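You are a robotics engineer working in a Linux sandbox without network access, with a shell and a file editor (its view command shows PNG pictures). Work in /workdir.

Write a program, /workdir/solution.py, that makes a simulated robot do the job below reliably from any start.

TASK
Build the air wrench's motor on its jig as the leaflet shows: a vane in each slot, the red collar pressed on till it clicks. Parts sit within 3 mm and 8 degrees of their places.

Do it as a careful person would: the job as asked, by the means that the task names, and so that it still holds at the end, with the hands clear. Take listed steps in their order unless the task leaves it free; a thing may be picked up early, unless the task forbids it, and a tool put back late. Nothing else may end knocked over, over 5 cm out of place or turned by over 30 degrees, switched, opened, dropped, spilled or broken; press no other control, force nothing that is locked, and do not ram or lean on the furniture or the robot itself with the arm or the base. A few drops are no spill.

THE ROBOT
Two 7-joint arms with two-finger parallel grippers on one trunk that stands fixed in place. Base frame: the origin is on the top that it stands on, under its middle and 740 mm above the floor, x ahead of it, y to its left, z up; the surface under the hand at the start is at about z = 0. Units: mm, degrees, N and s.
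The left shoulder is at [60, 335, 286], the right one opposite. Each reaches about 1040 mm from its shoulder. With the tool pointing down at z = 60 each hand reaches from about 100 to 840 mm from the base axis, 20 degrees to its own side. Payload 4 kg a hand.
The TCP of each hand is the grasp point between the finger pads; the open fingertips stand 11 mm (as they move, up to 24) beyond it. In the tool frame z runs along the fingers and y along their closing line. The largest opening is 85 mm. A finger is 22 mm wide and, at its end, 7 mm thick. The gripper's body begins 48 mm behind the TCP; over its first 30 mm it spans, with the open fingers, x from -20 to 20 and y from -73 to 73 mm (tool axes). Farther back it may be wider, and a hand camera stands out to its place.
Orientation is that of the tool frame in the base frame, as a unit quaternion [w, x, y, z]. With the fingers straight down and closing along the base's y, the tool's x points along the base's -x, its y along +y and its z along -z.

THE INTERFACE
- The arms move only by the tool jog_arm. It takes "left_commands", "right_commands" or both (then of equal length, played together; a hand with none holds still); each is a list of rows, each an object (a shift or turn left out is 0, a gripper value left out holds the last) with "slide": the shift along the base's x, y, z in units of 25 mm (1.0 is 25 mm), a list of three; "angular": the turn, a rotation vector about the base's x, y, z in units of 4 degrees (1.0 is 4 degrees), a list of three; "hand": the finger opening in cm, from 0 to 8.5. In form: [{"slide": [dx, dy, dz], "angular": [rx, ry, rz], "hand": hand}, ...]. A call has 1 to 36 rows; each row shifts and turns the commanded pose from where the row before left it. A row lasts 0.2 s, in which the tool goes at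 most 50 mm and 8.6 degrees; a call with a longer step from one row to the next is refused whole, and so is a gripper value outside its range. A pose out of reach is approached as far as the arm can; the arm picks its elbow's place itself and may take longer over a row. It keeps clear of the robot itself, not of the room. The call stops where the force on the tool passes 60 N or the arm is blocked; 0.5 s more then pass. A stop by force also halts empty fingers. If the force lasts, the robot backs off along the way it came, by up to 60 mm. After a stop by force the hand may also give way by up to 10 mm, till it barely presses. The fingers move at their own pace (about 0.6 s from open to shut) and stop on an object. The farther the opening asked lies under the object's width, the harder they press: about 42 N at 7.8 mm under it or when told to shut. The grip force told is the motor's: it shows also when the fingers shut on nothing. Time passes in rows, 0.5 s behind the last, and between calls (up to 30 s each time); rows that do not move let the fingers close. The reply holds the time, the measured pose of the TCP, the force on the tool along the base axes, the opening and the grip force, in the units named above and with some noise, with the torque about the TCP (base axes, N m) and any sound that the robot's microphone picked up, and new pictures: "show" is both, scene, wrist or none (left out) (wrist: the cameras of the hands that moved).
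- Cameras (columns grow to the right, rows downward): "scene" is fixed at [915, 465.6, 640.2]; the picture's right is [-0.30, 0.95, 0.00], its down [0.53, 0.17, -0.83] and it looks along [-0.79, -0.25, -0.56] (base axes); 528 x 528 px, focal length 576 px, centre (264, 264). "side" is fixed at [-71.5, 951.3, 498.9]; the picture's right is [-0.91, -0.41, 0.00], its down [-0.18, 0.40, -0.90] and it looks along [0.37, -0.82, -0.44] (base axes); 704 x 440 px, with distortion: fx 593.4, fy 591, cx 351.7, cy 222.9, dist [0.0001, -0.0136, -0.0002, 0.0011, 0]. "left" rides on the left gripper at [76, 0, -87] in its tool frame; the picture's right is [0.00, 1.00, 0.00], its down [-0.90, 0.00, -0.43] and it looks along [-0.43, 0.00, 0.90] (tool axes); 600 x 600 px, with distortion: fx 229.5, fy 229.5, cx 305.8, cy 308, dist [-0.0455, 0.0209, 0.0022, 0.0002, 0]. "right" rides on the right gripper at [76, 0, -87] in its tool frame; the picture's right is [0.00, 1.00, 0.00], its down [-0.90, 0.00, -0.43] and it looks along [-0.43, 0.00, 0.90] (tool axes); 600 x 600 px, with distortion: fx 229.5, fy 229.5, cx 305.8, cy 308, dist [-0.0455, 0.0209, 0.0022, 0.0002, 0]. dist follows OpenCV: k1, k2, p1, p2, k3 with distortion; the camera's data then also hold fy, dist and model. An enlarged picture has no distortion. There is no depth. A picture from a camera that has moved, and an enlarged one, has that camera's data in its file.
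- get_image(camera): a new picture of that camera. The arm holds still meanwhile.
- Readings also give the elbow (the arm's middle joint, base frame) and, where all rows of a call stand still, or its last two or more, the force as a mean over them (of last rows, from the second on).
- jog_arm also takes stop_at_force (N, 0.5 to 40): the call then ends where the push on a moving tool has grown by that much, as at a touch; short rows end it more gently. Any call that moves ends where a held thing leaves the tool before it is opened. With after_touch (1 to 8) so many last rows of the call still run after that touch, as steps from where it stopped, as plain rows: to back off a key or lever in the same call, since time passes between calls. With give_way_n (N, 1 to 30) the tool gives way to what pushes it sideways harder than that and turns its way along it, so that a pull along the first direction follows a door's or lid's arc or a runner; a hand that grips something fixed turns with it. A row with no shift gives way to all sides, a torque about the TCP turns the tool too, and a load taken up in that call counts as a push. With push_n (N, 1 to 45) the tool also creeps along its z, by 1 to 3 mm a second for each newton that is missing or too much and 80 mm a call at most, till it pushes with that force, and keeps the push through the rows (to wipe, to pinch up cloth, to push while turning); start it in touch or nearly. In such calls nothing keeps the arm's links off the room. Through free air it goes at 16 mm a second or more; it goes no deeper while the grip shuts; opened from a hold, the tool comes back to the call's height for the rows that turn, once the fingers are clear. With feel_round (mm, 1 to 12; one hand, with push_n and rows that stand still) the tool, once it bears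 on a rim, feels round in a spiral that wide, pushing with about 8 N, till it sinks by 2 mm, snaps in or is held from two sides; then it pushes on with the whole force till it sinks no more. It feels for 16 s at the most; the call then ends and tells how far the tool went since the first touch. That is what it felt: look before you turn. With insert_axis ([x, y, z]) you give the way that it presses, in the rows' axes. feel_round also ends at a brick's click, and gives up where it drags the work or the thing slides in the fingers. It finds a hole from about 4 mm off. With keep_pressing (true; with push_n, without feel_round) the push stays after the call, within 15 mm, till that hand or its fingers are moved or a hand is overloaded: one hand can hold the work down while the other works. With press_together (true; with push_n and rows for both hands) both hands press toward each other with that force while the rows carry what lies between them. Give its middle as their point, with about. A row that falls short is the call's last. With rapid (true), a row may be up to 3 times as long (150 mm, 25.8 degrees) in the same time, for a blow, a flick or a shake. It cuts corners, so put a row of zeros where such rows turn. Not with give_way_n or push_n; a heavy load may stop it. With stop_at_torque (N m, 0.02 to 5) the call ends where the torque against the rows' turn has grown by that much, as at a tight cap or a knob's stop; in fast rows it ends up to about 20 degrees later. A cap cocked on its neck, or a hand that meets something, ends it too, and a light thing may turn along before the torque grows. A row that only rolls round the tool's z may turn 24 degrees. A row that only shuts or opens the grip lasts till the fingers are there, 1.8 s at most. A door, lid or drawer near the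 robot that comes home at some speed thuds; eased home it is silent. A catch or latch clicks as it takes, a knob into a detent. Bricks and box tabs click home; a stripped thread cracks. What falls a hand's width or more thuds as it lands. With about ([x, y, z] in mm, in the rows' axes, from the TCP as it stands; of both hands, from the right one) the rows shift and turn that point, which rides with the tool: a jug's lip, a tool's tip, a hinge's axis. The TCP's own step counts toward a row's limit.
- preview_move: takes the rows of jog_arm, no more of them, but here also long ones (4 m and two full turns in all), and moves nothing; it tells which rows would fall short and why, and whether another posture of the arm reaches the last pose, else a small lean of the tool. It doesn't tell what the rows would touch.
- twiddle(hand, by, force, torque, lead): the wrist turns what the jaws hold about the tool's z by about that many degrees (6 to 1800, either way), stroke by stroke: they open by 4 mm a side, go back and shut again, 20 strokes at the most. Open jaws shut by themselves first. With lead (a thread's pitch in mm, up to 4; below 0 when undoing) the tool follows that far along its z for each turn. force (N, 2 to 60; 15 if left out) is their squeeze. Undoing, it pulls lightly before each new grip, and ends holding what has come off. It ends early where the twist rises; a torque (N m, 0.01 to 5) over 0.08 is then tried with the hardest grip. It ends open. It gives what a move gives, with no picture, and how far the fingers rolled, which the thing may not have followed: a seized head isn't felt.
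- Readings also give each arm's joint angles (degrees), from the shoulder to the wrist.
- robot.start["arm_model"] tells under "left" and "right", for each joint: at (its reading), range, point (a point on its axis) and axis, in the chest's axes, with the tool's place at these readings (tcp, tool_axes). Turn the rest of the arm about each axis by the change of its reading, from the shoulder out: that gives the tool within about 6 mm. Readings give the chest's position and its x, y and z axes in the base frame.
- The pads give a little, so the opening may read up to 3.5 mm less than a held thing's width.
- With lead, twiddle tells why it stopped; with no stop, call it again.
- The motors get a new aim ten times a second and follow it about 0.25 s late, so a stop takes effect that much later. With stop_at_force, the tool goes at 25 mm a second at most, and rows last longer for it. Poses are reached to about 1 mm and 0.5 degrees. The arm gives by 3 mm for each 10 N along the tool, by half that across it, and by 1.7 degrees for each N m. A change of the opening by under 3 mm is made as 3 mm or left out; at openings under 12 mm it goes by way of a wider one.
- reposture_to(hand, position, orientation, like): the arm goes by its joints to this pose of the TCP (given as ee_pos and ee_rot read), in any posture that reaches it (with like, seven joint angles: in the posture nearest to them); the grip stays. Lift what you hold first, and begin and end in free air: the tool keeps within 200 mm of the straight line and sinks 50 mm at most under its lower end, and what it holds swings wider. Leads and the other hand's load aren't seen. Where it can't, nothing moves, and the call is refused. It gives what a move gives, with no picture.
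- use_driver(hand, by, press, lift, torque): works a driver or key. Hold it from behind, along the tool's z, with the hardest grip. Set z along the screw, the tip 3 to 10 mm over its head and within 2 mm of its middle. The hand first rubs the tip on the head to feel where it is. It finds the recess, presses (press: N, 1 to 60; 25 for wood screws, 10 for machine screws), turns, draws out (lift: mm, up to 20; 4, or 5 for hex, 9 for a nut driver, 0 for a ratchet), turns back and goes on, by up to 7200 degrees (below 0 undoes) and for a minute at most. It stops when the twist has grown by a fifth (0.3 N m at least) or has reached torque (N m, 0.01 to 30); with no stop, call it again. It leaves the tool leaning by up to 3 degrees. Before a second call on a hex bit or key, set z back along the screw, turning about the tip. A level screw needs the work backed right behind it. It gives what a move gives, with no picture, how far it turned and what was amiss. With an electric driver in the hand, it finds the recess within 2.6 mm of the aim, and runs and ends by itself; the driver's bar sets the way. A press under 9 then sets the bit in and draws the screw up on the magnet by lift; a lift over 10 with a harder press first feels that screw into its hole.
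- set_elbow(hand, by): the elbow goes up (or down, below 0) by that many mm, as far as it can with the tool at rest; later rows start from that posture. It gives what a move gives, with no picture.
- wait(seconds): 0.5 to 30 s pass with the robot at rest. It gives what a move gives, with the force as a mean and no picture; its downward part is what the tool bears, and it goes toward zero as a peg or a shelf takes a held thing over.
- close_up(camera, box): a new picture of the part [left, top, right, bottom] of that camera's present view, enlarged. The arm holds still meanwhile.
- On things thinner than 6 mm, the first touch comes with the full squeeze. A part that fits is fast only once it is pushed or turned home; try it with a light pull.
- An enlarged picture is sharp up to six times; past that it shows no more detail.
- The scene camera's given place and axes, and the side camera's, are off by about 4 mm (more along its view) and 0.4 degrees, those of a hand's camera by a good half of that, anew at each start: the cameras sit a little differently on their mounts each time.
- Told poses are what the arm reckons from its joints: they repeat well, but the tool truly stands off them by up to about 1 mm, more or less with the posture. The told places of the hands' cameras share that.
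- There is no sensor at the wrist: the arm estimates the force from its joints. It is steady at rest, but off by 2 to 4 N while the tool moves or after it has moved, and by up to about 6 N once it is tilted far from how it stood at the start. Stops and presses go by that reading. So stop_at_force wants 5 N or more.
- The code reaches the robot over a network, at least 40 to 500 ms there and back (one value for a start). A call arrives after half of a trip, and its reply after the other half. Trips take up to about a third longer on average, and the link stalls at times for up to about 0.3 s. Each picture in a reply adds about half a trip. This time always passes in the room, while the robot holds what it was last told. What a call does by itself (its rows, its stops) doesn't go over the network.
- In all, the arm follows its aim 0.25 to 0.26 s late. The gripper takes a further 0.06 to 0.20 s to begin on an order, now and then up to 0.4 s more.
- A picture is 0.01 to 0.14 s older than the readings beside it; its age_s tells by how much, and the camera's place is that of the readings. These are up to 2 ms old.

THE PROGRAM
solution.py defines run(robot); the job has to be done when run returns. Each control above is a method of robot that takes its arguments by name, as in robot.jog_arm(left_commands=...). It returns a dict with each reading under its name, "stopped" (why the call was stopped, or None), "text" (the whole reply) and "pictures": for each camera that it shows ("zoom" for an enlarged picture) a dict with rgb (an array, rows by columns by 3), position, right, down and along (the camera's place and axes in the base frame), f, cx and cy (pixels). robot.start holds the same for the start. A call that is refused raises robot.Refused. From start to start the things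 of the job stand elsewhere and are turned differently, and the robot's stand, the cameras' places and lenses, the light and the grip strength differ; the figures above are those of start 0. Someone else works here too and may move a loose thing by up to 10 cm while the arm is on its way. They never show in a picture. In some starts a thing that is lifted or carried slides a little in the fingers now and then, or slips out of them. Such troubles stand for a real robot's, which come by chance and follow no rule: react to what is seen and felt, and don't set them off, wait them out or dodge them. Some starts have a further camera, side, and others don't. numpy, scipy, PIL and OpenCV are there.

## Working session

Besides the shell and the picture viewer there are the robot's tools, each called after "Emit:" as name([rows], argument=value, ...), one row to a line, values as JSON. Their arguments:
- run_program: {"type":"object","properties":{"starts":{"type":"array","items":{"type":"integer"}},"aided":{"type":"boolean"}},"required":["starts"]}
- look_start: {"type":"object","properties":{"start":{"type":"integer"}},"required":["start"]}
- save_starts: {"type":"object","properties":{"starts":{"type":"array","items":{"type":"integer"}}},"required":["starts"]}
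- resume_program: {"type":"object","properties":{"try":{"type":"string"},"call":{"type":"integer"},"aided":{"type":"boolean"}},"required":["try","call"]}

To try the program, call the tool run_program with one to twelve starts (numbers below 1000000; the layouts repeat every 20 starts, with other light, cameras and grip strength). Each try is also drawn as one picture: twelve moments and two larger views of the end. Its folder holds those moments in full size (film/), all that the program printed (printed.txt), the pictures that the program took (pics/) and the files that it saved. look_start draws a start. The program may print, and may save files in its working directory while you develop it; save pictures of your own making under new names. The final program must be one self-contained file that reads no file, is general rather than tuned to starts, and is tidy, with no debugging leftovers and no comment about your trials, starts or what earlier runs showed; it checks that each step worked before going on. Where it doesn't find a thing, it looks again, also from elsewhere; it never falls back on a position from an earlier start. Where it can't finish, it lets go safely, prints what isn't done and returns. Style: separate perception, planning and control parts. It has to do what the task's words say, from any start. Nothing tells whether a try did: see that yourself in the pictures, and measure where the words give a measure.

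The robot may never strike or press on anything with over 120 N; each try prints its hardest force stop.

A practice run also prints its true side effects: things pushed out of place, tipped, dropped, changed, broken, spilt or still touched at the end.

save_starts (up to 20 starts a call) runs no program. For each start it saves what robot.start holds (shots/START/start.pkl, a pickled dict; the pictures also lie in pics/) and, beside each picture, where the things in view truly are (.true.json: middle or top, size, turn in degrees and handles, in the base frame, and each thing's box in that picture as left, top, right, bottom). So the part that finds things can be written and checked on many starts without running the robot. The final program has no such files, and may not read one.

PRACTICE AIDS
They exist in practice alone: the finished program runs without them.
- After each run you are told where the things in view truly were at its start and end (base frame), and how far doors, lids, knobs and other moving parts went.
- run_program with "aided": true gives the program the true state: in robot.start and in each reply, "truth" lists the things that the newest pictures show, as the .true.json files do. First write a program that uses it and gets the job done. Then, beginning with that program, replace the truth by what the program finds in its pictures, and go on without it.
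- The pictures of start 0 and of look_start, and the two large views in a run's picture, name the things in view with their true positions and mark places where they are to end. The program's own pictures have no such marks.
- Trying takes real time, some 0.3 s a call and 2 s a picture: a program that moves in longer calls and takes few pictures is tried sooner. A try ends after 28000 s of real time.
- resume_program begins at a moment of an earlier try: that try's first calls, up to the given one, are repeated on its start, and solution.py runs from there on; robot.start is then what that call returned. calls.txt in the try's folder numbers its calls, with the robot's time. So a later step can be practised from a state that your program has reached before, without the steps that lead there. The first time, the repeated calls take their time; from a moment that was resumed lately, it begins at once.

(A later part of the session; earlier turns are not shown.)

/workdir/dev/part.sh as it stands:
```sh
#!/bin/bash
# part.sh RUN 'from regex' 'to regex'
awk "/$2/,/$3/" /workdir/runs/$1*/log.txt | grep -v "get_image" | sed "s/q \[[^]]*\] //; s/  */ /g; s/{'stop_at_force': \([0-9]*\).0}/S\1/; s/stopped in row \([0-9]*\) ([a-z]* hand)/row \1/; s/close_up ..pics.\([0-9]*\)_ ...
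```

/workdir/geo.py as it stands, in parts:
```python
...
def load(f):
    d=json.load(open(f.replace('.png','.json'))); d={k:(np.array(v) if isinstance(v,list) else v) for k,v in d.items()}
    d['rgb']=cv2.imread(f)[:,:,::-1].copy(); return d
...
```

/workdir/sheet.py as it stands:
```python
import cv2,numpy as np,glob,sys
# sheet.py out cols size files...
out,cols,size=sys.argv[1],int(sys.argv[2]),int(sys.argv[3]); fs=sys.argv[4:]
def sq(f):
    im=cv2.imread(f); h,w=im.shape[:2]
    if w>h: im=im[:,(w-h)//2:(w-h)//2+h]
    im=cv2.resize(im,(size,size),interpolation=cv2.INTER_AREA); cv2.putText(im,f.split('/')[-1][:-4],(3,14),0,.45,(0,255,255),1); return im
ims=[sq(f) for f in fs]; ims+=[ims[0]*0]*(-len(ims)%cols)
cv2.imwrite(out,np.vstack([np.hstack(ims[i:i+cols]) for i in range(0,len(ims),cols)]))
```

Emit:
run_program(starts=[1,3,4,7,8,11], aided=true)

```text
start 1: the program ran to its end; ended at 722 s after 466 calls; force stops 0; side effects: none; picture: runs/050_start1/film.png
truly, at the start (base frame, mm): long dowel middle [365.0, 310.0, 54.0], turned -90.0 degrees; bronze end plate middle [158.0, 142.0, 8.0], turned 23.0 degrees; slotted rotor middle [206.0, 450.0, 40.0], turned -36.0 degrees; motor cylinder middle [424.0, 164.0, 24.0], turned -157.0 degrees; fibre vane middle [250.0, 40.0, 30.0], turned -90.0 degrees; fibre vane middle [250.0, 10.0, 30.0], turned -90.0 degrees; fibre vane middle [250.0, -20.0, 30.0], turned -90.0 degrees; fibre vane middle [250.0, -50.0, 30.0], turned -90.0 degrees; fibre vane middle [250.0, -80.0, 30.0], turned -90.0 degrees; fibre vane middle [250.0, -110.0, 30.0], turned -90.0 degrees; alloy end plate middle [290.0, -256.0, 6.0], turned 174.0 degrees; rotor bearing middle [369.0, -10.0, 4.0], turned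 85.0 degrees; snap collar middle [97.0, -42.0, 5.0], turned 149.0 degrees; leaflet middle [591.0, 134.0, 133.0], turned -86.0 degrees
truly, at the end (base frame, mm): long dowel middle [318.0, 160.0, 60.0], turned -120.0 degrees; bronze end plate middle [295.0, 160.0, 38.0], turned -88.0 degrees; slotted rotor middle [295.0, 160.0, 73.0], turned -90.0 degrees; motor cylinder middle [295.0, 160.0, 66.0], turned -89.0 degrees; fibre vane middle [305.0, 166.0, 67.0], turned -147.0 degrees; fibre vane middle [305.0, 154.0, 67.0], turned -30.0 degrees; alloy end plate middle [295.0, 161.0, 95.0], turned -89.0 degrees; rotor bearing middle [295.0, 160.0, 97.0], turned 101.0 degrees; snap collar middle [295.0, 160.0, 106.0], turned -166.0 degrees
rotor: the right arm didn't get through: out of reach
The motor is built.

start 3: the program ran to its end; ended at 687 s after 466 calls; force stops 0; side effects: none; picture: runs/050_start3/film.png
truly, at the start (base frame, mm): long dowel middle [315.0, 160.0, 54.0], turned -90.0 degrees; bronze end plate middle [369.0, 336.0, 8.0], turned 65.0 degrees; slotted rotor middle [323.0, -38.0, 40.0], turned 93.0 degrees; motor cylinder middle [216.0, 354.0, 24.0], turned 130.0 degrees; fibre vane middle [200.0, -110.0, 30.0], turned -90.0 degrees; fibre vane middle [200.0, -140.0, 30.0], turned -90.0 degrees; fibre vane middle [200.0, -170.0, 30.0], turned -90.0 degrees; fibre vane middle [200.0, -200.0, 30.0], turned -90.0 degrees; fibre vane middle [200.0, -230.0, 30.0], turned -90.0 degrees; alloy end plate middle [325.0, -339.0, 6.0], turned -102.0 degrees; rotor bearing middle [379.0, 89.0, 4.0], turned -138.0 degrees; snap collar middle [34.0, -212.0, 5.0], turned -56.0 degrees; leaflet middle [533.0, -1.0,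 133.0], turned -92.0 degrees; tool oil tin middle [607.0, -550.0, 55.0], turned -76.0 degrees
truly, at the end (base frame, mm): long dowel middle [268.0, 10.0, 60.0], turned -90.0 degrees; bronze end plate middle [245.0, 10.0, 38.0], turned -90.0 degrees; slotted rotor middle [245.0, 10.0, 73.0], turned 90.0 degrees; motor cylinder middle [245.0, 10.0, 66.0], turned -91.0 degrees; fibre vane middle [256.0, 16.0, 67.0], turned -149.0 degrees; fibre vane middle [245.0, 22.0, 67.0], turned -90.0 degrees; alloy end plate middle [245.0, 10.0, 95.0], turned -90.0 degrees; rotor bearing middle [245.0, 10.0, 97.0], turned -107.0 degrees; snap collar middle [245.0, 10.0, 106.0], turned -56.0 degrees
The motor is built.

start 4: the program ran to its end; ended at 657 s after 477 calls; force stops 0; side effects: none; picture: runs/050_start4/film.png
truly, at the start (base frame, mm): long dowel middle [265.0, 260.0, 54.0], turned -90.0 degrees; bronze end plate middle [139.0, 215.0, 8.0], turned -170.0 degrees; slotted rotor middle [322.0, 175.0, 40.0], turned 31.0 degrees; motor cylinder middle [89.0, 123.0, 24.0], turned 168.0 degrees; fibre vane middle [150.0, -10.0, 30.0], turned -90.0 degrees; fibre vane middle [150.0, -40.0, 30.0], turned -90.0 degrees; fibre vane middle [150.0, -70.0, 30.0], turned -90.0 degrees; fibre vane middle [150.0, -100.0, 30.0], turned -90.0 degrees; fibre vane middle [150.0, -130.0, 30.0], turned -90.0 degrees; fibre vane middle [150.0, -160.0, 30.0], turned -90.0 degrees; alloy end plate middle [253.0, 19.0, 6.0], turned -109.0 degrees; rotor bearing middle [243.0, -69.0, 4.0], turned 72.0 degrees; snap collar middle [261.0, -175.0, 5.0], turned -57.0 degrees; leaflet middle [500.0, 112.0, 133.0], turned -89.0 degrees; tool oil tin middle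 [557.0, -450.0, 55.0], turned -76.0 degrees
truly, at the end (base frame, mm): long dowel middle [218.0, 110.0, 60.0], turned -90.0 degrees; bronze end plate middle [195.0, 110.0, 38.0], turned -88.0 degrees; slotted rotor middle [195.0, 110.0, 73.0], turned 30.0 degrees; motor cylinder middle [196.0, 110.0, 66.0], turned -89.0 degrees; fibre vane middle [205.0, 115.0, 67.0], turned -148.0 degrees; fibre vane middle [205.0, 104.0, 67.0], turned 153.0 degrees; fibre vane middle [195.0, 121.0, 67.0], turned -89.0 degrees; fibre vane middle [195.0, 98.0, 67.0], turned -89.0 degrees; fibre vane middle [185.0, 116.0, 67.0], turned -29.0 degrees; fibre vane middle [184.0, 103.0, 67.0], turned -148.0 degrees; alloy end plate middle [195.0, 110.0, 95.0], turned -89.0 degrees; rotor bearing middle [195.0, 110.0, 97.0], turned 72.0 degrees; snap collar middle [195.0, 110.0, 106.0], turned -42.0 degrees
bronze end plate: the right arm has no way there
cylinder: it isn't where it was
cylinder: can't see the dowel in its place
cylinder: can't see the dowel in its place
The motor is built.

start 7: the program ran to its end; ended at 874 s after 584 calls; force stops 0; side effects: none; picture: runs/050_start7/film.png
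truly, at the start (base frame, mm): long dowel middle [365.0, 310.0, 54.0], turned -90.0 degrees; bronze end plate middle [214.0, 377.0, 8.0], turned -30.0 degrees; slotted rotor middle [167.0, 187.0, 40.0], turned -104.0 degrees; motor cylinder middle [413.0, 198.0, 24.0], turned 105.0 degrees; fibre vane middle [250.0, 40.0, 30.0], turned -90.0 degrees; fibre vane middle [250.0, 10.0, 30.0], turned -90.0 degrees; fibre vane middle [250.0, -20.0, 30.0], turned -90.0 degrees; fibre vane middle [250.0, -50.0, 30.0], turned -90.0 degrees; fibre vane middle [250.0, -80.0, 30.0], turned -90.0 degrees; fibre vane middle [250.0, -110.0, 30.0], turned -90.0 degrees; alloy end plate middle [367.0, -14.0, 6.0], turned -75.0 degrees; rotor bearing middle [186.0, 259.0, 4.0], turned -154.0 degrees; snap collar middle [326.0, 59.0, 5.0], turned 150.0 degrees; leaflet middle [589.0, 138.0, 133.0], turned -91.0 degrees
truly, at the end (base frame, mm): long dowel middle [318.0, 160.0, 60.0], turned -123.0 degrees; bronze end plate middle [295.0, 160.0, 38.0], turned -89.0 degrees; slotted rotor middle [295.0, 159.0, 73.0], turned -90.0 degrees; motor cylinder middle [296.0, 160.0, 66.0], turned -88.0 degrees; fibre vane middle [305.0, 165.0, 67.0], turned 30.0 degrees; fibre vane middle [305.0, 154.0, 67.0], turned 149.0 degrees; fibre vane middle [295.0, 175.0, 67.0], turned -88.0 degrees; fibre vane middle [295.0, 148.0, 67.0], turned -90.0 degrees; fibre vane middle [285.0, 165.0, 67.0], turned -30.0 degrees; fibre vane middle [284.0, 154.0, 67.0], turned 30.0 degrees; alloy end plate middle [295.0, 159.0, 95.0], turned -88.0 degrees; rotor bearing middle [295.0, 159.0, 97.0], turned -168.0 degrees; snap collar middle [295.0, 159.0, 106.0], turned 180.0 degrees
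cylinder: it slipped out of the fingers
cylinder: it isn't where it was
vane: it slipped out of the fingers
vane: it isn't in the motor
vane: it slipped out of the fingers
vane: it slipped out of the fingers
The motor is built.

start 8: the program ran to its end; ended at 814 s after 509 calls; force stops 0; side effects: none; picture: runs/050_start8/film.png
truly, at the start (base frame, mm): long dowel middle [365.0, 410.0, 54.0], turned -90.0 degrees; bronze end plate middle [71.0, 474.0, 8.0], turned -74.0 degrees; slotted rotor middle [382.0, 305.0, 40.0], turned -46.0 degrees; motor cylinder middle [333.0, 594.0, 24.0], turned 135.0 degrees; fibre vane middle [250.0, 140.0, 30.0], turned -90.0 degrees; fibre vane middle [250.0, 110.0, 30.0], turned -90.0 degrees; fibre vane middle [250.0, 80.0, 30.0], turned -90.0 degrees; fibre vane middle [250.0, 50.0, 30.0], turned -90.0 degrees; fibre vane middle [250.0, 20.0, 30.0], turned -90.0 degrees; fibre vane middle [250.0, -10.0, 30.0], turned -90.0 degrees; alloy end plate middle [438.0, -97.0, 6.0], turned 179.0 degrees; rotor bearing middle [209.0, 362.0, 4.0], turned -159.0 degrees; snap collar middle [310.0, -48.0, 5.0], turned -127.0 degrees; leaflet middle [534.0, 342.0, 133.0], turned -86.0 degrees
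truly, at the end (base frame, mm): long dowel middle [318.0, 261.0, 60.0], turned -124.0 degrees; bronze end plate middle [295.0, 260.0, 38.0], turned -89.0 degrees; slotted rotor middle [295.0, 260.0, 73.0], turned -29.0 degrees; motor cylinder middle [295.0, 260.0, 66.0], turned -88.0 degrees; fibre vane middle [305.0, 266.0, 67.0], turned -151.0 degrees; fibre vane middle [305.0, 255.0, 67.0], turned -31.0 degrees; fibre vane middle [295.0, 273.0, 67.0], turned -89.0 degrees; fibre vane middle [296.0, 249.0, 67.0], turned -89.0 degrees; fibre vane middle [285.0, 266.0, 67.0], turned -29.0 degrees; fibre vane middle [284.0, 253.0, 67.0], turned -146.0 degrees; alloy end plate middle [295.0, 260.0, 95.0], turned -85.0 degrees; rotor bearing middle [295.0, 260.0, 97.0], turned -115.0 degrees; snap collar middle [295.0, 260.0, 106.0], turned -111.0 degrees
vane: it slipped out of the fingers
vane: the fingers didn't close on it
vane: it slipped out of the fingers
The motor is built.

start 11: the program ran to its end; ended at 1014 s after 621 calls; force stops 0; side effects: none; picture: runs/050_start11/film.png
truly, at the start (base frame, mm): long dowel middle [365.0, 310.0, 54.0], turned -90.0 degrees; bronze end plate middle [146.0, 410.0, 8.0], turned -166.0 degrees; slotted rotor middle [291.0, 263.0, 40.0], turned 126.0 degrees; motor cylinder middle [429.0, 180.0, 24.0], turned 92.0 degrees; fibre vane middle [250.0, 40.0, 30.0], turned -90.0 degrees; fibre vane middle [250.0, 10.0, 30.0], turned -90.0 degrees; fibre vane middle [250.0, -20.0, 30.0], turned -90.0 degrees; fibre vane middle [250.0, -50.0, 30.0], turned -90.0 degrees; fibre vane middle [250.0, -80.0, 30.0], turned -90.0 degrees; fibre vane middle [250.0, -110.0, 30.0], turned -90.0 degrees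; alloy end plate middle [390.0, 59.0, 6.0], turned -171.0 degrees; rotor bearing middle [174.0, -80.0, 4.0], turned 42.0 degrees; snap collar middle [245.0, -215.0, 5.0], turned -98.0 degrees; leaflet middle [585.0, 174.0, 133.0], turned -90.0 degrees; tool oil tin middle [657.0, -400.0, 55.0], turned -76.0 degrees
truly, at the end (base frame, mm): long dowel middle [318.0, 160.0, 60.0], turned -120.0 degrees; bronze end plate middle [295.0, 160.0, 38.0], turned -91.0 degrees; slotted rotor middle [295.0, 159.0, 73.0], turned 90.0 degrees; motor cylinder middle [295.0, 160.0, 66.0], turned -91.0 degrees; fibre vane middle [304.0, 154.0, 67.0], turned -31.0 degrees; fibre vane middle [295.0, 171.0, 67.0], turned -91.0 degrees; fibre vane middle [294.0, 148.0, 67.0], turned -91.0 degrees; fibre vane middle [284.0, 166.0, 67.0], turned -30.0 degrees; fibre vane middle [285.0, 154.0, 67.0], turned 30.0 degrees; alloy end plate middle [294.0, 159.0, 95.0], turned -89.0 degrees; rotor bearing middle [294.0, 159.0, 97.0], turned 42.0 degrees; snap collar middle [295.0, 159.0, 106.0], turned -70.0 degrees
vane: it slipped out of the fingers
vane: the fingers didn't close on it
vane: it slipped out of the fingers
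collar: it isn't where it was
The motor is built.
```

```bash
cd /workdir; cat dev/vane_stats.py; python3 dev/vane_stats.py 050 3;  python3 dev/vane_stats.py 049 3; grep -h "^hold" runs/050*/log.txt | sed 's/.*fit/fit/' | awk '{printf "%s | ", $0} NR%3==0{print ""}' | sed 's/true //g; s/tilt/t/g' | head -50
```

```text
import re,glob,sys,numpy as np
num=lambda s:[float(x) for x in re.findall(r'-?\d+\.?\d*',s)]
rows=[]
for f in sorted(glob.glob(f'/workdir/runs/{sys.argv[1]}*/log.txt')):
    ang=None; head=45 if int(f.split('start')[1].split('/')[0])%20==12 else 0
    for l in open(f):
        if l.startswith('== '): ang=float(l.split()[2]) if l.startswith('== vane') else None; low=None
        if ang is None: continue
        if l.startswith('plan'): side=l.split()[1][0]
        if l.startswith('hold'): h=num(l)
        if l.startswith('  #') and ' F [' in l: F=num(l.split(' F ')[1])[:3]
        u=np.array([np.cos(np.radians(ang+head)),np.sin(np.radians(ang+head))]); w=np.array([-u[1],u[0]])
        if l.startswith('lowered'): x=num(l); low=(np.subtract(x[:2],x[3:5])@u,np.subtract(x[:2],x[3:5])@w,x[2]-45,np.array(F[:2])@u,np.array(F[:2])@w,F[2])
        if l.startswith('seat') and low and num(l)[-1]>.6 and abs(ang)>60: rows.append((num(l)[0],f.split('/')[-2],ang,side,low,h[0],h[6],h[7])); low=None
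for r in sorted(rows)[::-1][:int(sys.argv[2])]: print('out %.1f'%r[0],r[1][:3]+r[1][9:],int(r[2]),r[3],'err r%.1f t%.1f drop %.1f F r%.1f t%.1f z%.1f'%r[4],'hold x%.0f lean %.1f swing %.1f'%r[5:])
print(len(rows),np.round(sorted(r[0] for r in rows),1))
out 2.1 0504 -150 l err r0.8 t0.2 drop 6.6 F r0.3 t1.2 z1.0 hold x-8 lean 0.3 swing -0.1
out 2.0 0508 90 l err r-0.3 t-0.2 drop 6.4 F r-0.3 t1.2 z2.1 hold x-8 lean 0.1 swing -0.1
out 1.6 0507 -150 r err r-0.1 t-0.7 drop 6.2 F r-0.1 t-0.6 z3.2 hold x-9 lean -1.1 swing -0.3
21 [-0.7 -0.5 -0.3 -0.3 -0.1 -0.1 -0.1  0.1  0.1  0.3  0.5  0.7  0.8  1.
  1.1  1.5  1.5  1.6  1.6  2.   2.1]
out 2.1 0490 150 r err r0.3 t0.1 drop 5.7 F r0.1 t-0.3 z-0.1 hold x-8 lean 0.2 swing -0.2
out 0.9 0490 90 l err r-0.5 t0.3 drop 6.9 F r-1.4 t1.3 z4.4 hold x-9 lean -0.3 swing -0.8
out 0.7 0490 -150 r err r0.1 t0.2 drop 6.5 F r1.4 t2.3 z0.2 hold x-7 lean -0.1 swing -0.2
8 [-0.1  0.2  0.4  0.6  0.7  0.7  0.9  2.1]
fit 0.87 ([-0.4, 0.7, 0.2], 0) t 0.46 | fit 0.89 ([0.1, -0.1, -0.2], 0) t 0.58 | fit 0.88 ([-0.8, 0.6, -0.1], 1) t 0.17 | 
fit 0.76 ([-0.4, -0.3, -0.6], 0) t 1.07 | fit 0.95 ([-0.0, -0.0, -0.2], 1) t 0.75 | fit 0.93 ([-0.0, -0.1, -1.7], 0) t 0.85 | 
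fit 0.96 ([0.4, -0.4, -1.1], 1) t 0.13 | fit 0.93 ([0.1, -0.6, -0.9], 1) t 0.17 | fit 0.88 ([0.4, -0.2, -1.3], 0) t 0.65 | 
fit 0.94 ([0.3, -0.4, -1.1], 0) t 0.41 | fit 1.0 ([-0.1, 0.5, -0.7], 0) t 0.2 | fit 1.0 ([-1.1, 0.3, 0.1], 1) t 0.86 | 
fit 1.0 ([-1.1, -0.1, -0.3], 1) t 0.47 | fit 1.0 ([-0.2, -0.3, -0.8], 0) t 0.74 | fit 1.0 ([-0.7, -0.3, -0.5], 0) t 0.3 | 
fit 1.0 ([-1.0, -0.3, 0.8], 0) t 0.4 | fit 0.99 ([-0.2, 0.3, -0.4], 0) t 0.14 | fit 0.99 ([0.1, -0.0, 0.1], 0) t 0.31 | 
fit 0.99 ([0.2, -0.2, -0.4], 0) t 0.24 | fit 0.99 ([-0.7, 0.4, -0.4], 0) t 0.11 | fit 0.97 ([-0.5, -0.5, -0.0], 0) t 1.1 | 
fit 0.96 ([1.3, -0.3, -1.1], 0) t 0.77 | fit 0.93 ([-0.0, -0.1, -0.3], 0) t 0.63 | fit 0.9 ([0.8, 0.1, 0.5], 0) t 0.74 | 
fit 0.91 ([0.2, 0.6, -0.1], 0) t 0.18 | fit 0.94 ([1.1, 0.2, -1.4], 0) t 0.75 | fit 0.87 ([-0.3, 0.4, 0.8], 0) t 0.6 | 
fit 0.88 ([0.5, -0.5, -1.0], 0) t 0.46 | fit 0.84 ([0.1, -0.8, -1.2], 0) t 0.35 | fit 0.88 ([0.5, -0.0, -1.2], 1) t 0.25 | 
fit 0.85 ([0.4, -1.1, -1.4], 0) t 0.14 | fit 1.0 ([-0.1, 0.8, 0.6], 1) t 1.11 | fit 1.0 ([0.3, 0.3, -0.4], 0) t 0.11 | 
fit 1.0 ([-0.3, -0.1, 0.4], 0) t 0.43 | fit 1.0 ([0.3, -0.2, 0.4], 0) t 0.77 | fit 1.0 ([-0.2, -0.3, -0.4], 0) t 0.28 | 
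fit 1.0 ([0.1, -0.5, 0.5], 0) t 0.57 | fit 0.97 ([0.5, -0.2, -1.1], 0) t 0.4 | fit 0.98 ([-0.4, 0.3, -0.5], 0) t 0.43 | 
fit 0.98 ([-0.1, 0.0, -1.1], 0) t 0.41 | fit 0.96 ([0.0, 0.3, -0.9], 0) t 0.48 | fit 0.99 ([0.1, 0.8, -1.0], 0) t 0.5 | 
fit 0.93 ([0.4, 0.8, 0.2], 0) t 1.22 | fit 0.89 ([0.9, 0.6, -0.6], 0) t 0.25 | fit 0.89 ([0.5, -0.8, -0.3], 0) t 0.37 | 
fit 0.9 ([0.3, -0.1, -0.7], 0) t 0.31 | fit 0.85 ([0.4, -0.6, -1.1], 0) t 0.14 | fit 0.93 ([0.0, -0.2, -1.3], 0) t 0.2 | 
fit 0.92 ([-0.7, 0.3, -1.6], 0) t 0.96 | fit 0.84 ([-1.1, 0.2, -0.9], 1) t 0.26 | fit 0.93 ([-0.0, 0.7, -1.1], 0) t 0.6 | 
fit 0.9 ([-0.4, 0.2, -1.5], 0) t 0.38 | fit 1.0 ([-0.3, 1.0, 0.4], 0) t 0.74 | fit 1.0 ([-0.1, -0.6, 1.4], 0) t 0.92 | 
fit 1.0 ([0.4, 0.1, 0.4], 1) t 0.18 | fit 1.0 ([0.6, 0.4, -0.5], 0) t 0.4 | fit 1.0 ([-0.3, -0.4, 0.7], 0) t 0.35 | 
fit 1.0 ([-0.3, -0.5, -0.4], 1) t 0.32 | fit 0.97 ([-0.7, 0.6, -0.3], 0) t 0.33 | fit 0.95 ([-0.4, 0.6, -0.4], 0) t 0.19 | 
fit 0.96 ([-0.5, 0.1, -0.6], 0) t 0.12 | fit 0.98 ([-0.4, 0.1, -0.6], 0) t 0.11 | fit 0.86 ([-0.4, 0.4, 0.7], 1) t 1.64 | 
fit 0.97 ([0.5, 0.1, -0.3], 0) t 1.98 | fit 0.93 ([0.3, -0.5, -0.2], 0) t 0.28 | fit 0.95 ([0.4, -0.2, -0.4], 0) t 0.69 | 
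fit 0.94 ([-0.0, 0.1, -0.0], 1) t 0.22 | fit 0.95 ([-0.3, -0.1, -0.9], 0) t 0.49 | fit 0.96 ([0.2, 0.0, 0.1], 0) t 0.43 | 
fit 0.75 ([-0.9, -0.2, 0.6], 1) t 1.82 | fit 0.76 ([-1.0, -0.0, -0.5], 2) t 2.35 | fit 0.98 ([0.1, 0.0, -0.4], 1) t 1.28 | 
fit 0.88 ([0.4, -0.3, -0.6], 0) t 0.23 | fit 0.74 ([0.4, -0.3, -0.9], 0) t 0.61 | fit 0.86 ([-0.7, 0.3, -0.8], 1) t 1.49 | 
fit 0.86 ([-0.3, 0.1, -0.7], 0) t 2.14 | fit 1.0 ([-0.0, -0.4, 0.3], 1) t 1.26 | fit 1.0 ([-0.4, -0.2, 0.6], 1) t 1.3 | 
fit 1.0 ([0.4, 0.1, -0.7], 0) t 0.3 | fit 1.0 ([0.0, -0.3, -1.0], 0) t 0.11 | fit 1.0 ([-0.3, -0.2, 0.8], 0) t 0.71 | 
fit 1.0 ([-0.0, 0.4, -0.1], 0) t 0.18 | fit 0.99 ([-0.5, -0.3, -0.9], 0) t 0.17 | fit 0.92 ([-0.9, -0.2, 0.5], 0) t 0.59 | 
fit 0.98 ([0.0, -0.7, -0.0], 0) t 0.26 | fit 0.99 ([-0.7, -0.6, -0.1], 0) t 0.44 | fit 0.97 ([-0.2, -0.6, 0.5], 0) t 0.9 | 
fit 0.96 ([-0.4, -0.2, 0.6], 0) t 0.47 | fit 0.9 ([0.6, 0.1, -0.5], 0) t 0.31 | fit 0.88 ([-0.5, 0.4, -0.4], 0) t 0.57 | 
fit 0.83 ([-0.5, 0.1, -0.1], 0) t 0.45 | fit 0.95 ([-0.6, 0.1, -0.9], 0) t 0.51 | fit 0.96 ([-0.6, 0.2, 0.2], 0) t 0.52 | 
fit 0.95 ([0.2, -0.2, -1.5], 0) t 0.86 | fit 0.89 ([-0.5, 0.3, -0.2], 1) t 0.23 | fit 0.93 ([-0.3, -0.5, -0.7], 1) t 0.14 | 
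fit 0.94 ([-0.3, 0.4, -1.3], 0) t 0.58 | fit 0.9 ([-0.4, -0.1, -0.9], 1) t 0.24 | fit 1.0 ([-0.6, 0.5, 0.0], 1) t 0.66 | 
fit 1.0 ([-1.1, -0.1, -0.3], 1) t 0.9 | fit 1.0 ([0.0, 0.6, -0.4], 1) t 0.69 | fit 1.0 ([-0.3, 0.2, -0.3], 0) t 0.48 | 
fit 1.0 ([0.1, -0.3, 0.1], 1) t 0.78 | fit 1.0 ([-0.1, -0.7, -1.1], 0) t 0.33 | fit 1.0 ([-0.4, -0.7, -0.4], 1) t 1.13 | 
fit 0.94 ([-0.5, -0.3, 0.6], 0) t 0.43 | fit 0.98 ([0.1, 0.2, -0.3], 1) t 0.73 | fit 0.97 ([-0.2, 0.2, -0.8], 0) t 0.6 | 
fit 0.96 ([0.6, 0.0, -0.8], 0) t 0.32 | fit 0.97 ([0.1, 0.8, -0.4], 1) t 0.58 | fit 0.98 ([-0.8, 0.2, 0.5], 0) t 0.86 | 
fit 0.96 ([-0.0, -0.5, -0.5], 0) t 0.51 | fit 0.92 ([0.6, -0.6, -0.3], 0) t 0.68 | fit 0.91 ([0.7, -0.4, -0.5], 0) t 0.6 | 
fit 0.81 ([0.9, -0.8, -1.1], 0) t 1.29 | fit 0.92 ([-0.1, -0.2, -0.8], 0) t 0.32 | fit 0.88 ([-0.1, 0.4, -1.1], 0) t 0.5 | 
fit 0.9 ([-0.1, 0.3, -1.0], 0) t 0.05 | fit 0.89 ([-0.3, -0.4, -0.8], 0) t 0.04 | fit 0.93 ([0.1, 0.1, -1.4], 0) t 0.81 | 
fit 1.0 ([-0.0, -0.2, 0.7], 0) t 0.5 | fit 1.0 ([-0.3, -0.1, 0.6], 0) t 0.37 | fit 1.0 ([0.3, 0.2, -0.6], 0) t 0.19 | 
fit 1.0 ([0.5, 0.4, -0.4], 1) t 0.71 | fit 1.0 ([-0.9, 1.0, 0.1], 0) t 0.37 | fit 1.0 ([-0.6, -0.6, -1.2], 4) t 4.23 | 
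fit 0.97 ([0.1, 0.6, -0.7], 0) t 0.33 | fit 0.98 ([0.4, 1.1, -0.5], 0) t 0.32 | fit 0.97 ([0.6, 0.5, -1.3], 0) t 0.76 | 
fit 0.97 ([0.4, -0.1, 0.2], 1) t 0.93 | fit 0.83 ([-0.1, 0.1, 0.3], 1) t 0.54 | fit 0.94 ([0.7, 0.4, -0.1], 0) t 0.11 | 
```

```bash
cd /workdir && for r in 048_start7 050_start7 050_start8 050_start11; do echo $r; W=170 dev/part.sh $r '== vane' '== alloy' | grep -B2 -A5 'slipped' | grep -v '^--\|^ref\|^mark' | sed 's/ cpu.*//' | cut -c1-150; done
```

```text
048_start7
 #268 t409.6 r n6 S7 [312.3, 169.4, 178.0] F [-0.6, 2.0, 0.9] g 33.6 w 2.9 
 #269 t411.6 r n9 S7 [312.1, 169.2, 155.3] F [-1.8, 2.0, 0.6] g 31.3 w 0.0 row 8: the held thing left the tool; the commanded pose is now the measured
SETBACK it slipped out of the fingers
 #270 t412.7 r n1 1.2 [312.1, 169.1, 155.1] F [-1.7, 2.2, 0.8] g 0.0 w 12.0 
== vane 30 @270
 #272 t416.2 r n13 [299.7, 140.8, 212.5] F [-2.8, 2.1, -0.3] g 0.0 w 12.0 
 #273 t417.3 r n2 [300.2, 141.3, 155.1] F [-2.5, 1.3, 0.5] g 0.0 w 12.0 
 #274 pic 312
050_start7
 #234 t351.9 r n6 S7 [312.2, 169.9, 177.2] F [-1.9, 1.7, -0.1] g 33.9 w 2.9 
 #235 t353.1 r n10 S7 [311.8, 169.6, 166.1] F [-1.9, 0.2, 1.4] g 31.6 w 0.0 row 4: the held thing left the tool; the commanded pose is now the measure
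SETBACK it slipped out of the fingers
 #236 t354.4 r n1 1.2 [311.8, 169.7, 166.0] F [-2.0, 0.1, 1.6] g 0.1 w 12.0 
== vane 30 @236
 #238 t358.1 r n14 [300.0, 140.7, 154.8] F [-2.1, 1.4, 0.8] g 0.1 w 12.0 
 #239 pic 275
seat [-1.33 0.19 0. ] [0. 0. 0.97] fit 0.82 colours 0.47
 #343 t510.7 r n5 S7 [294.8, 180.3, 148.6] F [-1.1, 1.1, 0.5] g 33.1 w 2.4 
 #344 t512.2 r n8 S7 [294.9, 181.7, 142.7] F [-2.2, 0.9, -0.4] g 31.0 w 0.0 row 5: the held thing left the tool; the commanded pose is now the measure
SETBACK it slipped out of the fingers
 #345 t513.9 r n1 1.2 [295.0, 181.8, 142.6] F [-1.8, 0.8, -0.3] g 0.0 w 12.0 
== vane 90 @345
 #347 t516.5 r n9 [310.9, 148.6, 154.6] F [-1.8, 1.3, 1.2] g 0.1 w 12.0 
 #348 pic 391
seat [3.05 0.31 0. ] [0. 0. 3.42] fit 1.0 colours 1.0
 #357 t526.7 r n4 [250.0, -41.4, 90.9] F [-1.1, 1.9, 0.8] g 33.8 w 2.9 
 #359 t531.6 r n25 [290.0, 123.8, 175.3] F [-2.1, 0.7, 0.1] g 31.9 w 0.0 row 20: the held thing left the tool; the commanded pose is now the measured 
SETBACK it slipped out of the fingers
 #360 t532.7 r n1 1.2 [289.8, 123.8, 175.5] F [-1.9, 1.3, 0.6] g 0.1 w 12.0 
== vane -90 @360
 #362 t536.4 r n14 [269.2, 103.2, 210.5] F [-1.1, 1.0, 0.3] g 0.1 w 12.0 
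 #363 t537.9 r n1 8.5 [269.1, 103.4, 210.5] F [-1.3, 1.0, 0.3] g 0.0 w 84.8 
suspects [('vane', [348.0, 75.0, 0.0]), ('vane', [280.0, 152.0, 89.0])]
050_start8
 #336 t549.9 r n5 S7 [275.5, 271.5, 132.2] F [1.3, 0.2, -0.2] g 28.1 w 2.6 
 #337 t552.5 r n8 S7 [275.2, 271.8, 113.4] F [0.6, 0.2, -0.8] g 24.6 w 0.0 row 8: the held thing left the tool; the commanded pose is now the measured
SETBACK it slipped out of the fingers
 #338 t553.6 r n1 1.2 [275.3, 271.8, 113.4] F [0.5, 0.2, -1.0] g 0.1 w 11.9 
== vane 150 @338
 #340 t555.7 r n5 [311.2, 250.0, 155.8] F [0.4, 0.6, -1.2] g 0.1 w 11.9 
 #342 t560.0 r n16 [276.3, 250.3, 154.7] F [0.9, 0.5, -0.2] g 0.0 w 11.9 
 #343 pic 386
 #388 t630.7 r n5 S7 [273.2, 250.2, 134.2] F [0.7, -0.1, -0.1] g 28.2 w 2.6 
 #389 t631.9 r n8 S7 [273.2, 249.9, 123.5] F [0.4, 0.8, 0.6] g 26.4 w 0.0 row 3: the held thing left the tool; the commanded pose is now the measured 
SETBACK it slipped out of the fingers
 #390 t633.0 r n1 1.2 [273.3, 249.9, 123.3] F [0.3, 0.8, 0.7] g 0.1 w 11.9 
== vane -150 @390
 #392 t636.1 r n10 [311.7, 249.9, 155.1] F [-0.9, -0.2, -0.7] g 0.1 w 11.9 
 #393 t637.6 set_elbow 20.51 [311.5, 249.9, 155.4] 
 #394 pic 439
050_start11
 #289 t458.3 r n4 [250.0, -41.9, 91.4] F [-0.4, 0.1, -0.2] g 37.7 w 2.9 
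 #291 t464.7 r n25 [295.2, 181.2, 199.7] F [-1.0, -0.8, 0.4] g 34.4 w 0.0 row 25: the held thing left the tool; the commanded pose is now the measured
SETBACK it slipped out of the fingers
 #292 t465.9 r n1 1.2 [295.2, 181.3, 199.3] F [-0.7, -0.6, 0.3] g 0.0 w 12.0 
== vane -90 @292
 #294 t470.8 r n19 [280.5, 162.8, 209.2] F [-0.6, 0.1, -0.5] g 0.0 w 12.0 
 #295 t472.3 r n1 8.5 [280.6, 162.6, 209.6] F [-0.7, -0.1, -0.3] g 0.0 w 85.2 
suspects [('vane', [325.0, 299.0, 0.0]), ('vane', [278.0, 169.0, 89.0])]
 #380 t617.8 r n4 [383.7, -78.4, 82.9] F [-0.8, 0.3, -0.1] g 37.7 w 2.9 
 #382 t620.2 r n17 [374.8, 3.0, 90.1] F [-0.1, -0.4, 1.1] g 31.3 w 0.0 row 7: the held thing left the tool; the commanded pose is now the measured one
SETBACK it slipped out of the fingers
 #383 t621.4 r n1 1.2 [375.0, 2.6, 90.0] F [-0.2, -0.2, 1.5] g 0.1 w 12.0 
== vane -90 @383
 #385 t625.5 r n15 [351.9, -19.5, 210.4] F [0.1, -2.4, -0.3] g 0.1 w 12.0 
 #386 t627.0 r n1 8.5 [352.1, -19.4, 210.2] F [0.1, -2.2, -0.3] g 0.1 w 85.2 
suspects [('vane', [422.0, -24.0, -0.0])]
```

View /workdir/runs/050_start7/film.png

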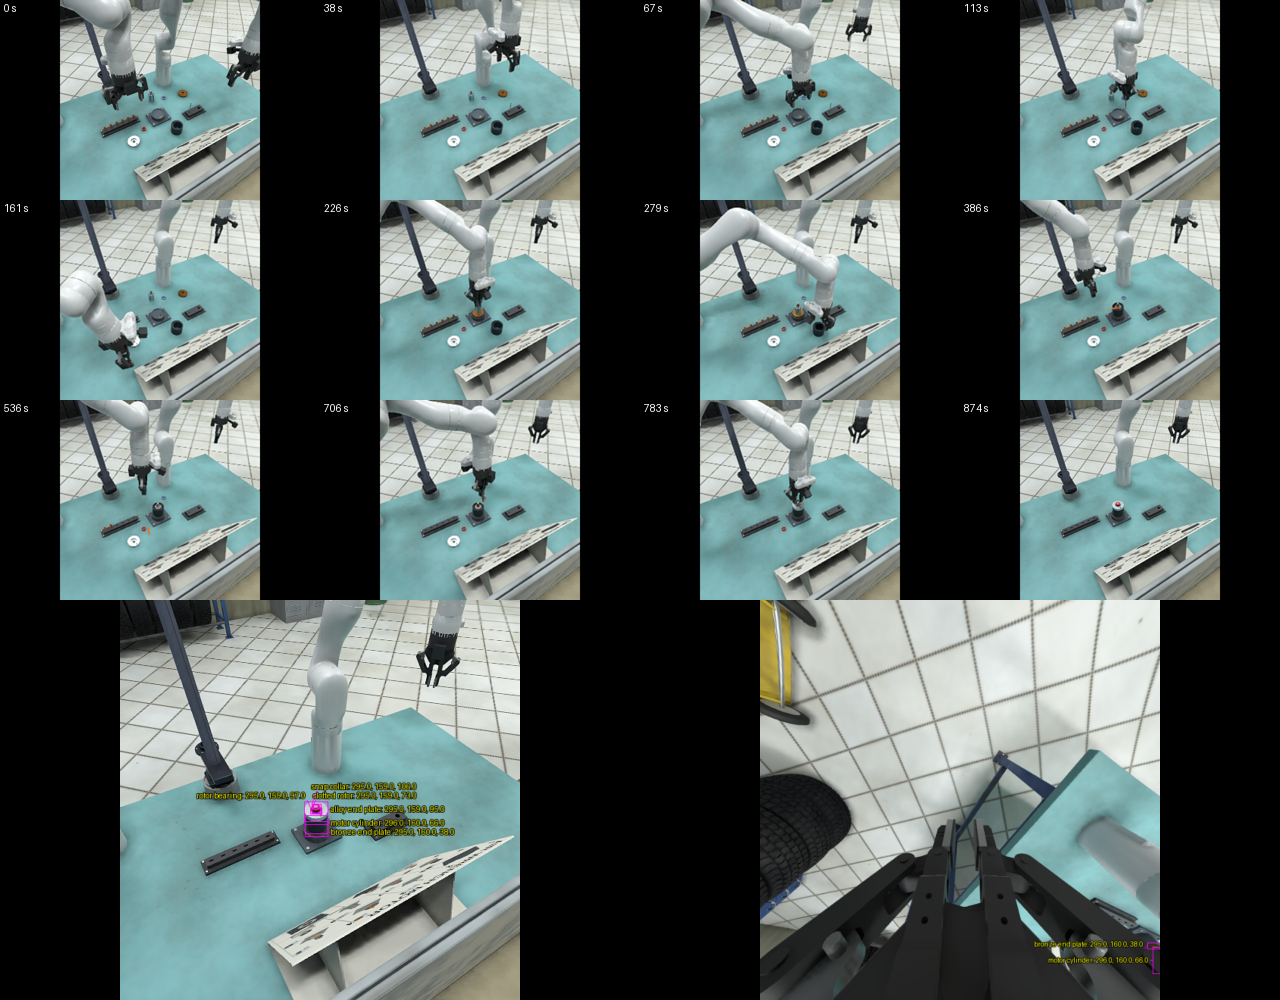

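```bash
cd /workdir && python3 - <<'E'
import json,glob
f=glob.glob('shots/7/pics/*.true.json')[0]; d=json.load(open(f)); print(d.keys()); print([t for t in d['things'] if 'vane' in t['name']][0]); print([t for t in d['things'] if 'slotted' in t['name']]); print({k:v for k,v in d.items() if k!='things'})
E
ls runs/050_start7/ | grep -v state; python3 sheet.py v/a.png 3 600 runs/050_start7/pics/391_zoom.png runs/050_start8/pics/386_zoom.png runs/050_start8/pics/439_zoom.png
```

```text
dict_keys(['time_s', 'things'])
{'name': 'fibre vane', 'centre': [250.0, 40.0, 30.0], 'size': [10.0, 3.0, 43.0], 'yaw': -90.0, 'tilt': 0, 'foot_top_z': [8.0, 51.0], 'box': [468, 251, 473, 270]}
[{'name': 'slotted rotor', 'centre': [167.0, 187.0, 40.0], 'size': [33.0, 33.0, 80.0], 'yaw': -104.0, 'tilt': 0, 'foot_top_z': [0.0, 80.0], 'box': [489, 273, 517, 330]}]
{'time_s': 0.0}
calls.txt
film
film.png
fits.pkl
log.txt
pics
printed.txt
solution.py
start.pkl
```

View /workdir/v/a.png

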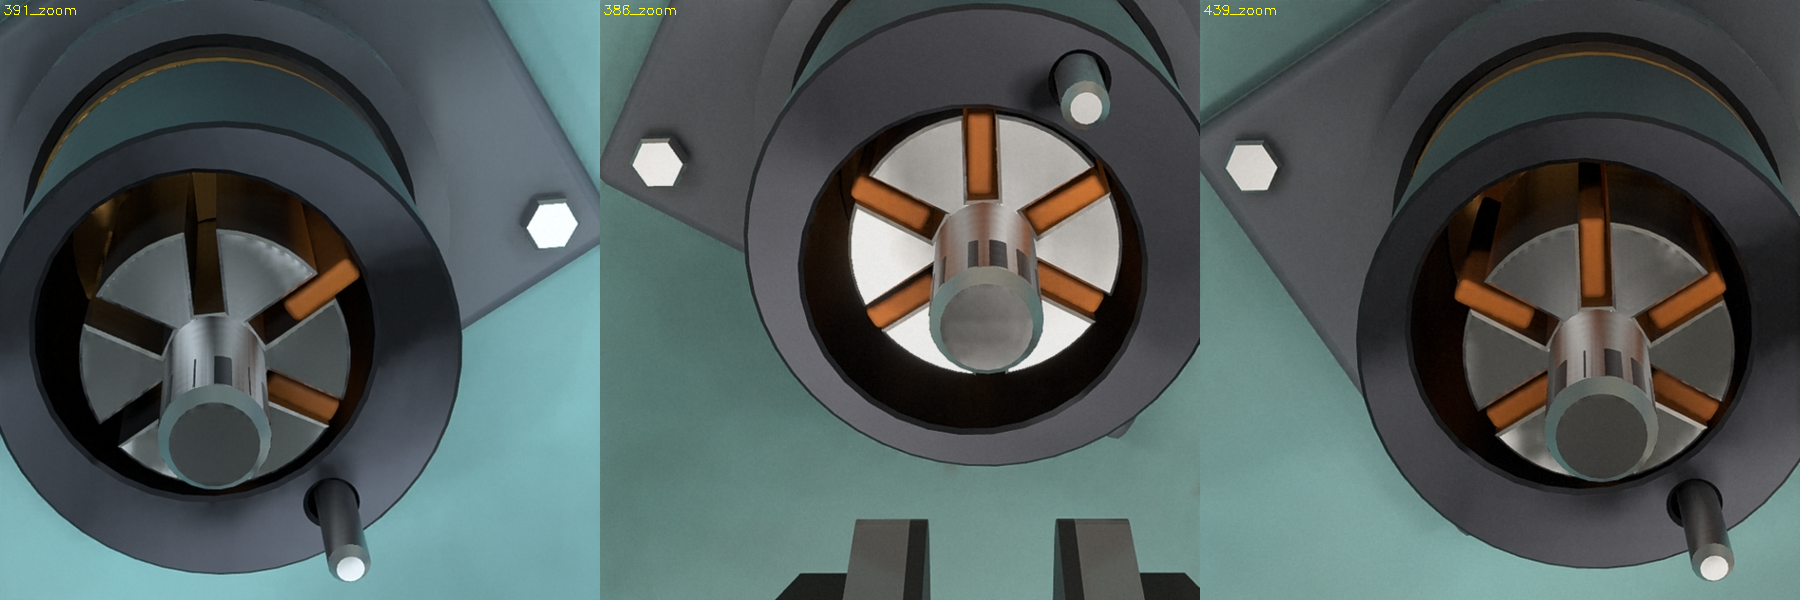

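```bash
cd /workdir && cat dev/resume.py dev/x.py; sed -n 322,400p src/31_plans.py; grep -n "VANE_LEAN" src/*
```

```text
def run(robot):
    folder, call = open("/workdir/dev/at.txt").read().split()
    job = revive(Spy(robot), folder, int(call))
    job.scout.survey = lambda: None
    todo = [p for p in job.bench.parts if not p.built]
    try:
        for part in todo[:STOP_AFTER]:
            job.build_in(part)
        if STOP_AFTER >= len(todo): job.clear()
    except (Unfinished, Setback) as reason: print("Stopped", reason)
def run(robot):
    global VANE_LEAN
    folder, call, lean = open("/workdir/dev/at.txt").read().split(); VANE_LEAN = float(lean)
    job = revive(Spy(robot), folder, int(call))
    vanes = [p for p in job.bench.parts if p.kind is VANE]
    for p, a in zip(vanes, (90, -90, 150, -150, 30, -30)): p.angle = a
    for p in vanes[:4]:
        job.build_in(p)
        print("VANE", p.angle, "lean", VANE_LEAN, "out", origin(inverse(job.bench.seat(p)) @ p.pose))
# What each kind of part has to meet on its way in.
MARKS = {DOWEL: ("jig",), BRONZE: ("jig", DOWEL), ROTOR: ("plate",), CYLINDER: ("plate", ROTOR, DOWEL), VANE: (ROTOR,),
         ALLOY: ("shaft", DOWEL), BEARING: ("shaft",), COLLAR: ("shaft",)}


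def gates(bench, part, goal, marks):
    """The narrow places on the way in, each as the pose in which the part's underside passes it.

    marks holds the poses of what the part has to meet, as they were just measured.
    """
    def at(pose, z, yaw=heading(goal)):
        return upright([*origin(pose)[:2], z], yaw)

    def over_dowel(yaw):
        return at(marks[DOWEL], DOWEL.top, yaw) @ shift(x=-PIN_OFFSET)

    kind = part.kind
    shoulder = ROTOR.seat + ROTOR_SHOULDER
    if kind is DOWEL:
        return [at(marks["jig"] @ shift(x=PIN_OFFSET), JIG_FLOOR)]
    if kind is BRONZE:
        return [over_dowel(heading(goal)), at(marks["jig"], JIG_RIM)]
    if kind is ROTOR:
        return [at(marks["plate"], BRONZE.top)]
    if kind is CYLINDER:
        # The bore is off centre: on the dowel's side it only just clears the rotor.
        return [over_dowel(heading(goal)), at(marks[ROTOR], shoulder) @ shift(x=0.7), at(marks["plate"], BRONZE.top)]
    if kind is VANE:
        wanted = heading(bench.jig) + part.angle
        slot = wrapped(heading(marks[ROTOR]) - wanted, ROTOR.period)
        room, lean = (0.0, 0.0) if abs(part.angle) < 60 else (0.3, VANE_LEAN)
        # Once it is in, the vane takes the rotor round to where the leaflet has it. Where the bore leaves room,
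        # it leans out a little: when it lands it then rocks against the slot's bottom, not away from it.
        return [at(marks[ROTOR], z, wanted + off) @ shift(x=VANE_RADIUS + room) @ turn(y=out) @ turn(z=heading(goal) - wanted)
                for off, z, out in ((slot, shoulder, 0.0), (0.0, shoulder - 14, lean))]
    if kind is ALLOY:
        # Once it is on, the plate sets the dowel upright.
        yaw = bearing_of(origin(marks[DOWEL]) - origin(marks["shaft"]))
        between = blend(at(marks["shaft"], DOWEL.top, yaw), over_dowel(yaw), 0.5)
        return [at(blend(at(marks["shaft"], 0, yaw), between, 0.5), ROTOR.top, yaw), between, at(marks["shaft"], ALLOY.seat + 2)]
    return [at(marks["shaft"], ROTOR.top)]


def mouth_of(kind):
    """The height at which a push fit's underside meets its hole or its shaft."""
    return JIG_FLOOR if kind is DOWEL else ROTOR.top


def pressing_pose(bench, part, opening, reach, present):
    """The tool pose whose fingertips rest on the part's top once it is home, turned little from the present one."""
    top, dowel = origin(bench.seat(part) @ shift(z=part.kind.height)), part_shape(DOWEL).at(bench.seat(bench.part(DOWEL)))

    def cost(tool):
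        tight = 0.0 if part.kind is DOWEL else crowding(tool, (opening,), [dowel])
        return effort(reach, tool) + tight + abs(reach.roll(tool) - reach.roll(present)) / 100

    return min((pointing_down(top + [0, 0, tip_reach(opening)], heading(present) + spin) for spin in range(0, 360, 15)), key=cost)


def viewpoints(target, height, reaches, things, yaws=range(0, 360, 30)):
    """Tool poses at this height whose camera looks steeply down at the target, as (cost, side, pose), best first."""
    found = []
    for yaw in yaws:
        for ahead in (30, 30 + 0.3 * height, 30 - 0.3 * height):
            tool = pointing_down([*target[:2], height], yaw) @ shift(x=-ahead)
            if hand_shape(85).at(tool).gaps(things, far=40).min() > 30:
                found += [(reach.strain(tool) + abs(ahead - 30) / 40 + abs(reach.roll(tool) - 180) / 500, side, tool)
                          for side, reach in reaches.items()]
    return sorted((each for each in found if each[0] < np.inf), key=lambda each: each[0])


def vantage(target, azimuth, reach, things, roll):
    """A tool pose whose camera looks down at the target at a slant, from this side. None if there is none.

    Of the possible ones it is the nearest to the given roll.
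    """
    eye = (target + 125 * direction(azimuth))[:2]
    tools = [pointing_down([*eye, 150], azimuth + yaw) @ shift(x=-CAMERA_BEHIND) for yaw in range(60, 301, 30)]
    costs = [reach.strain(tool) + abs(reach.roll(tool) - roll) / 60 for tool in tools]
src/31_plans.py:11:VANE_LEAN = 2.5
src/31_plans.py:352:        room, lean = (0.0, 0.0) if abs(part.angle) < 60 else (0.3, VANE_LEAN)
```

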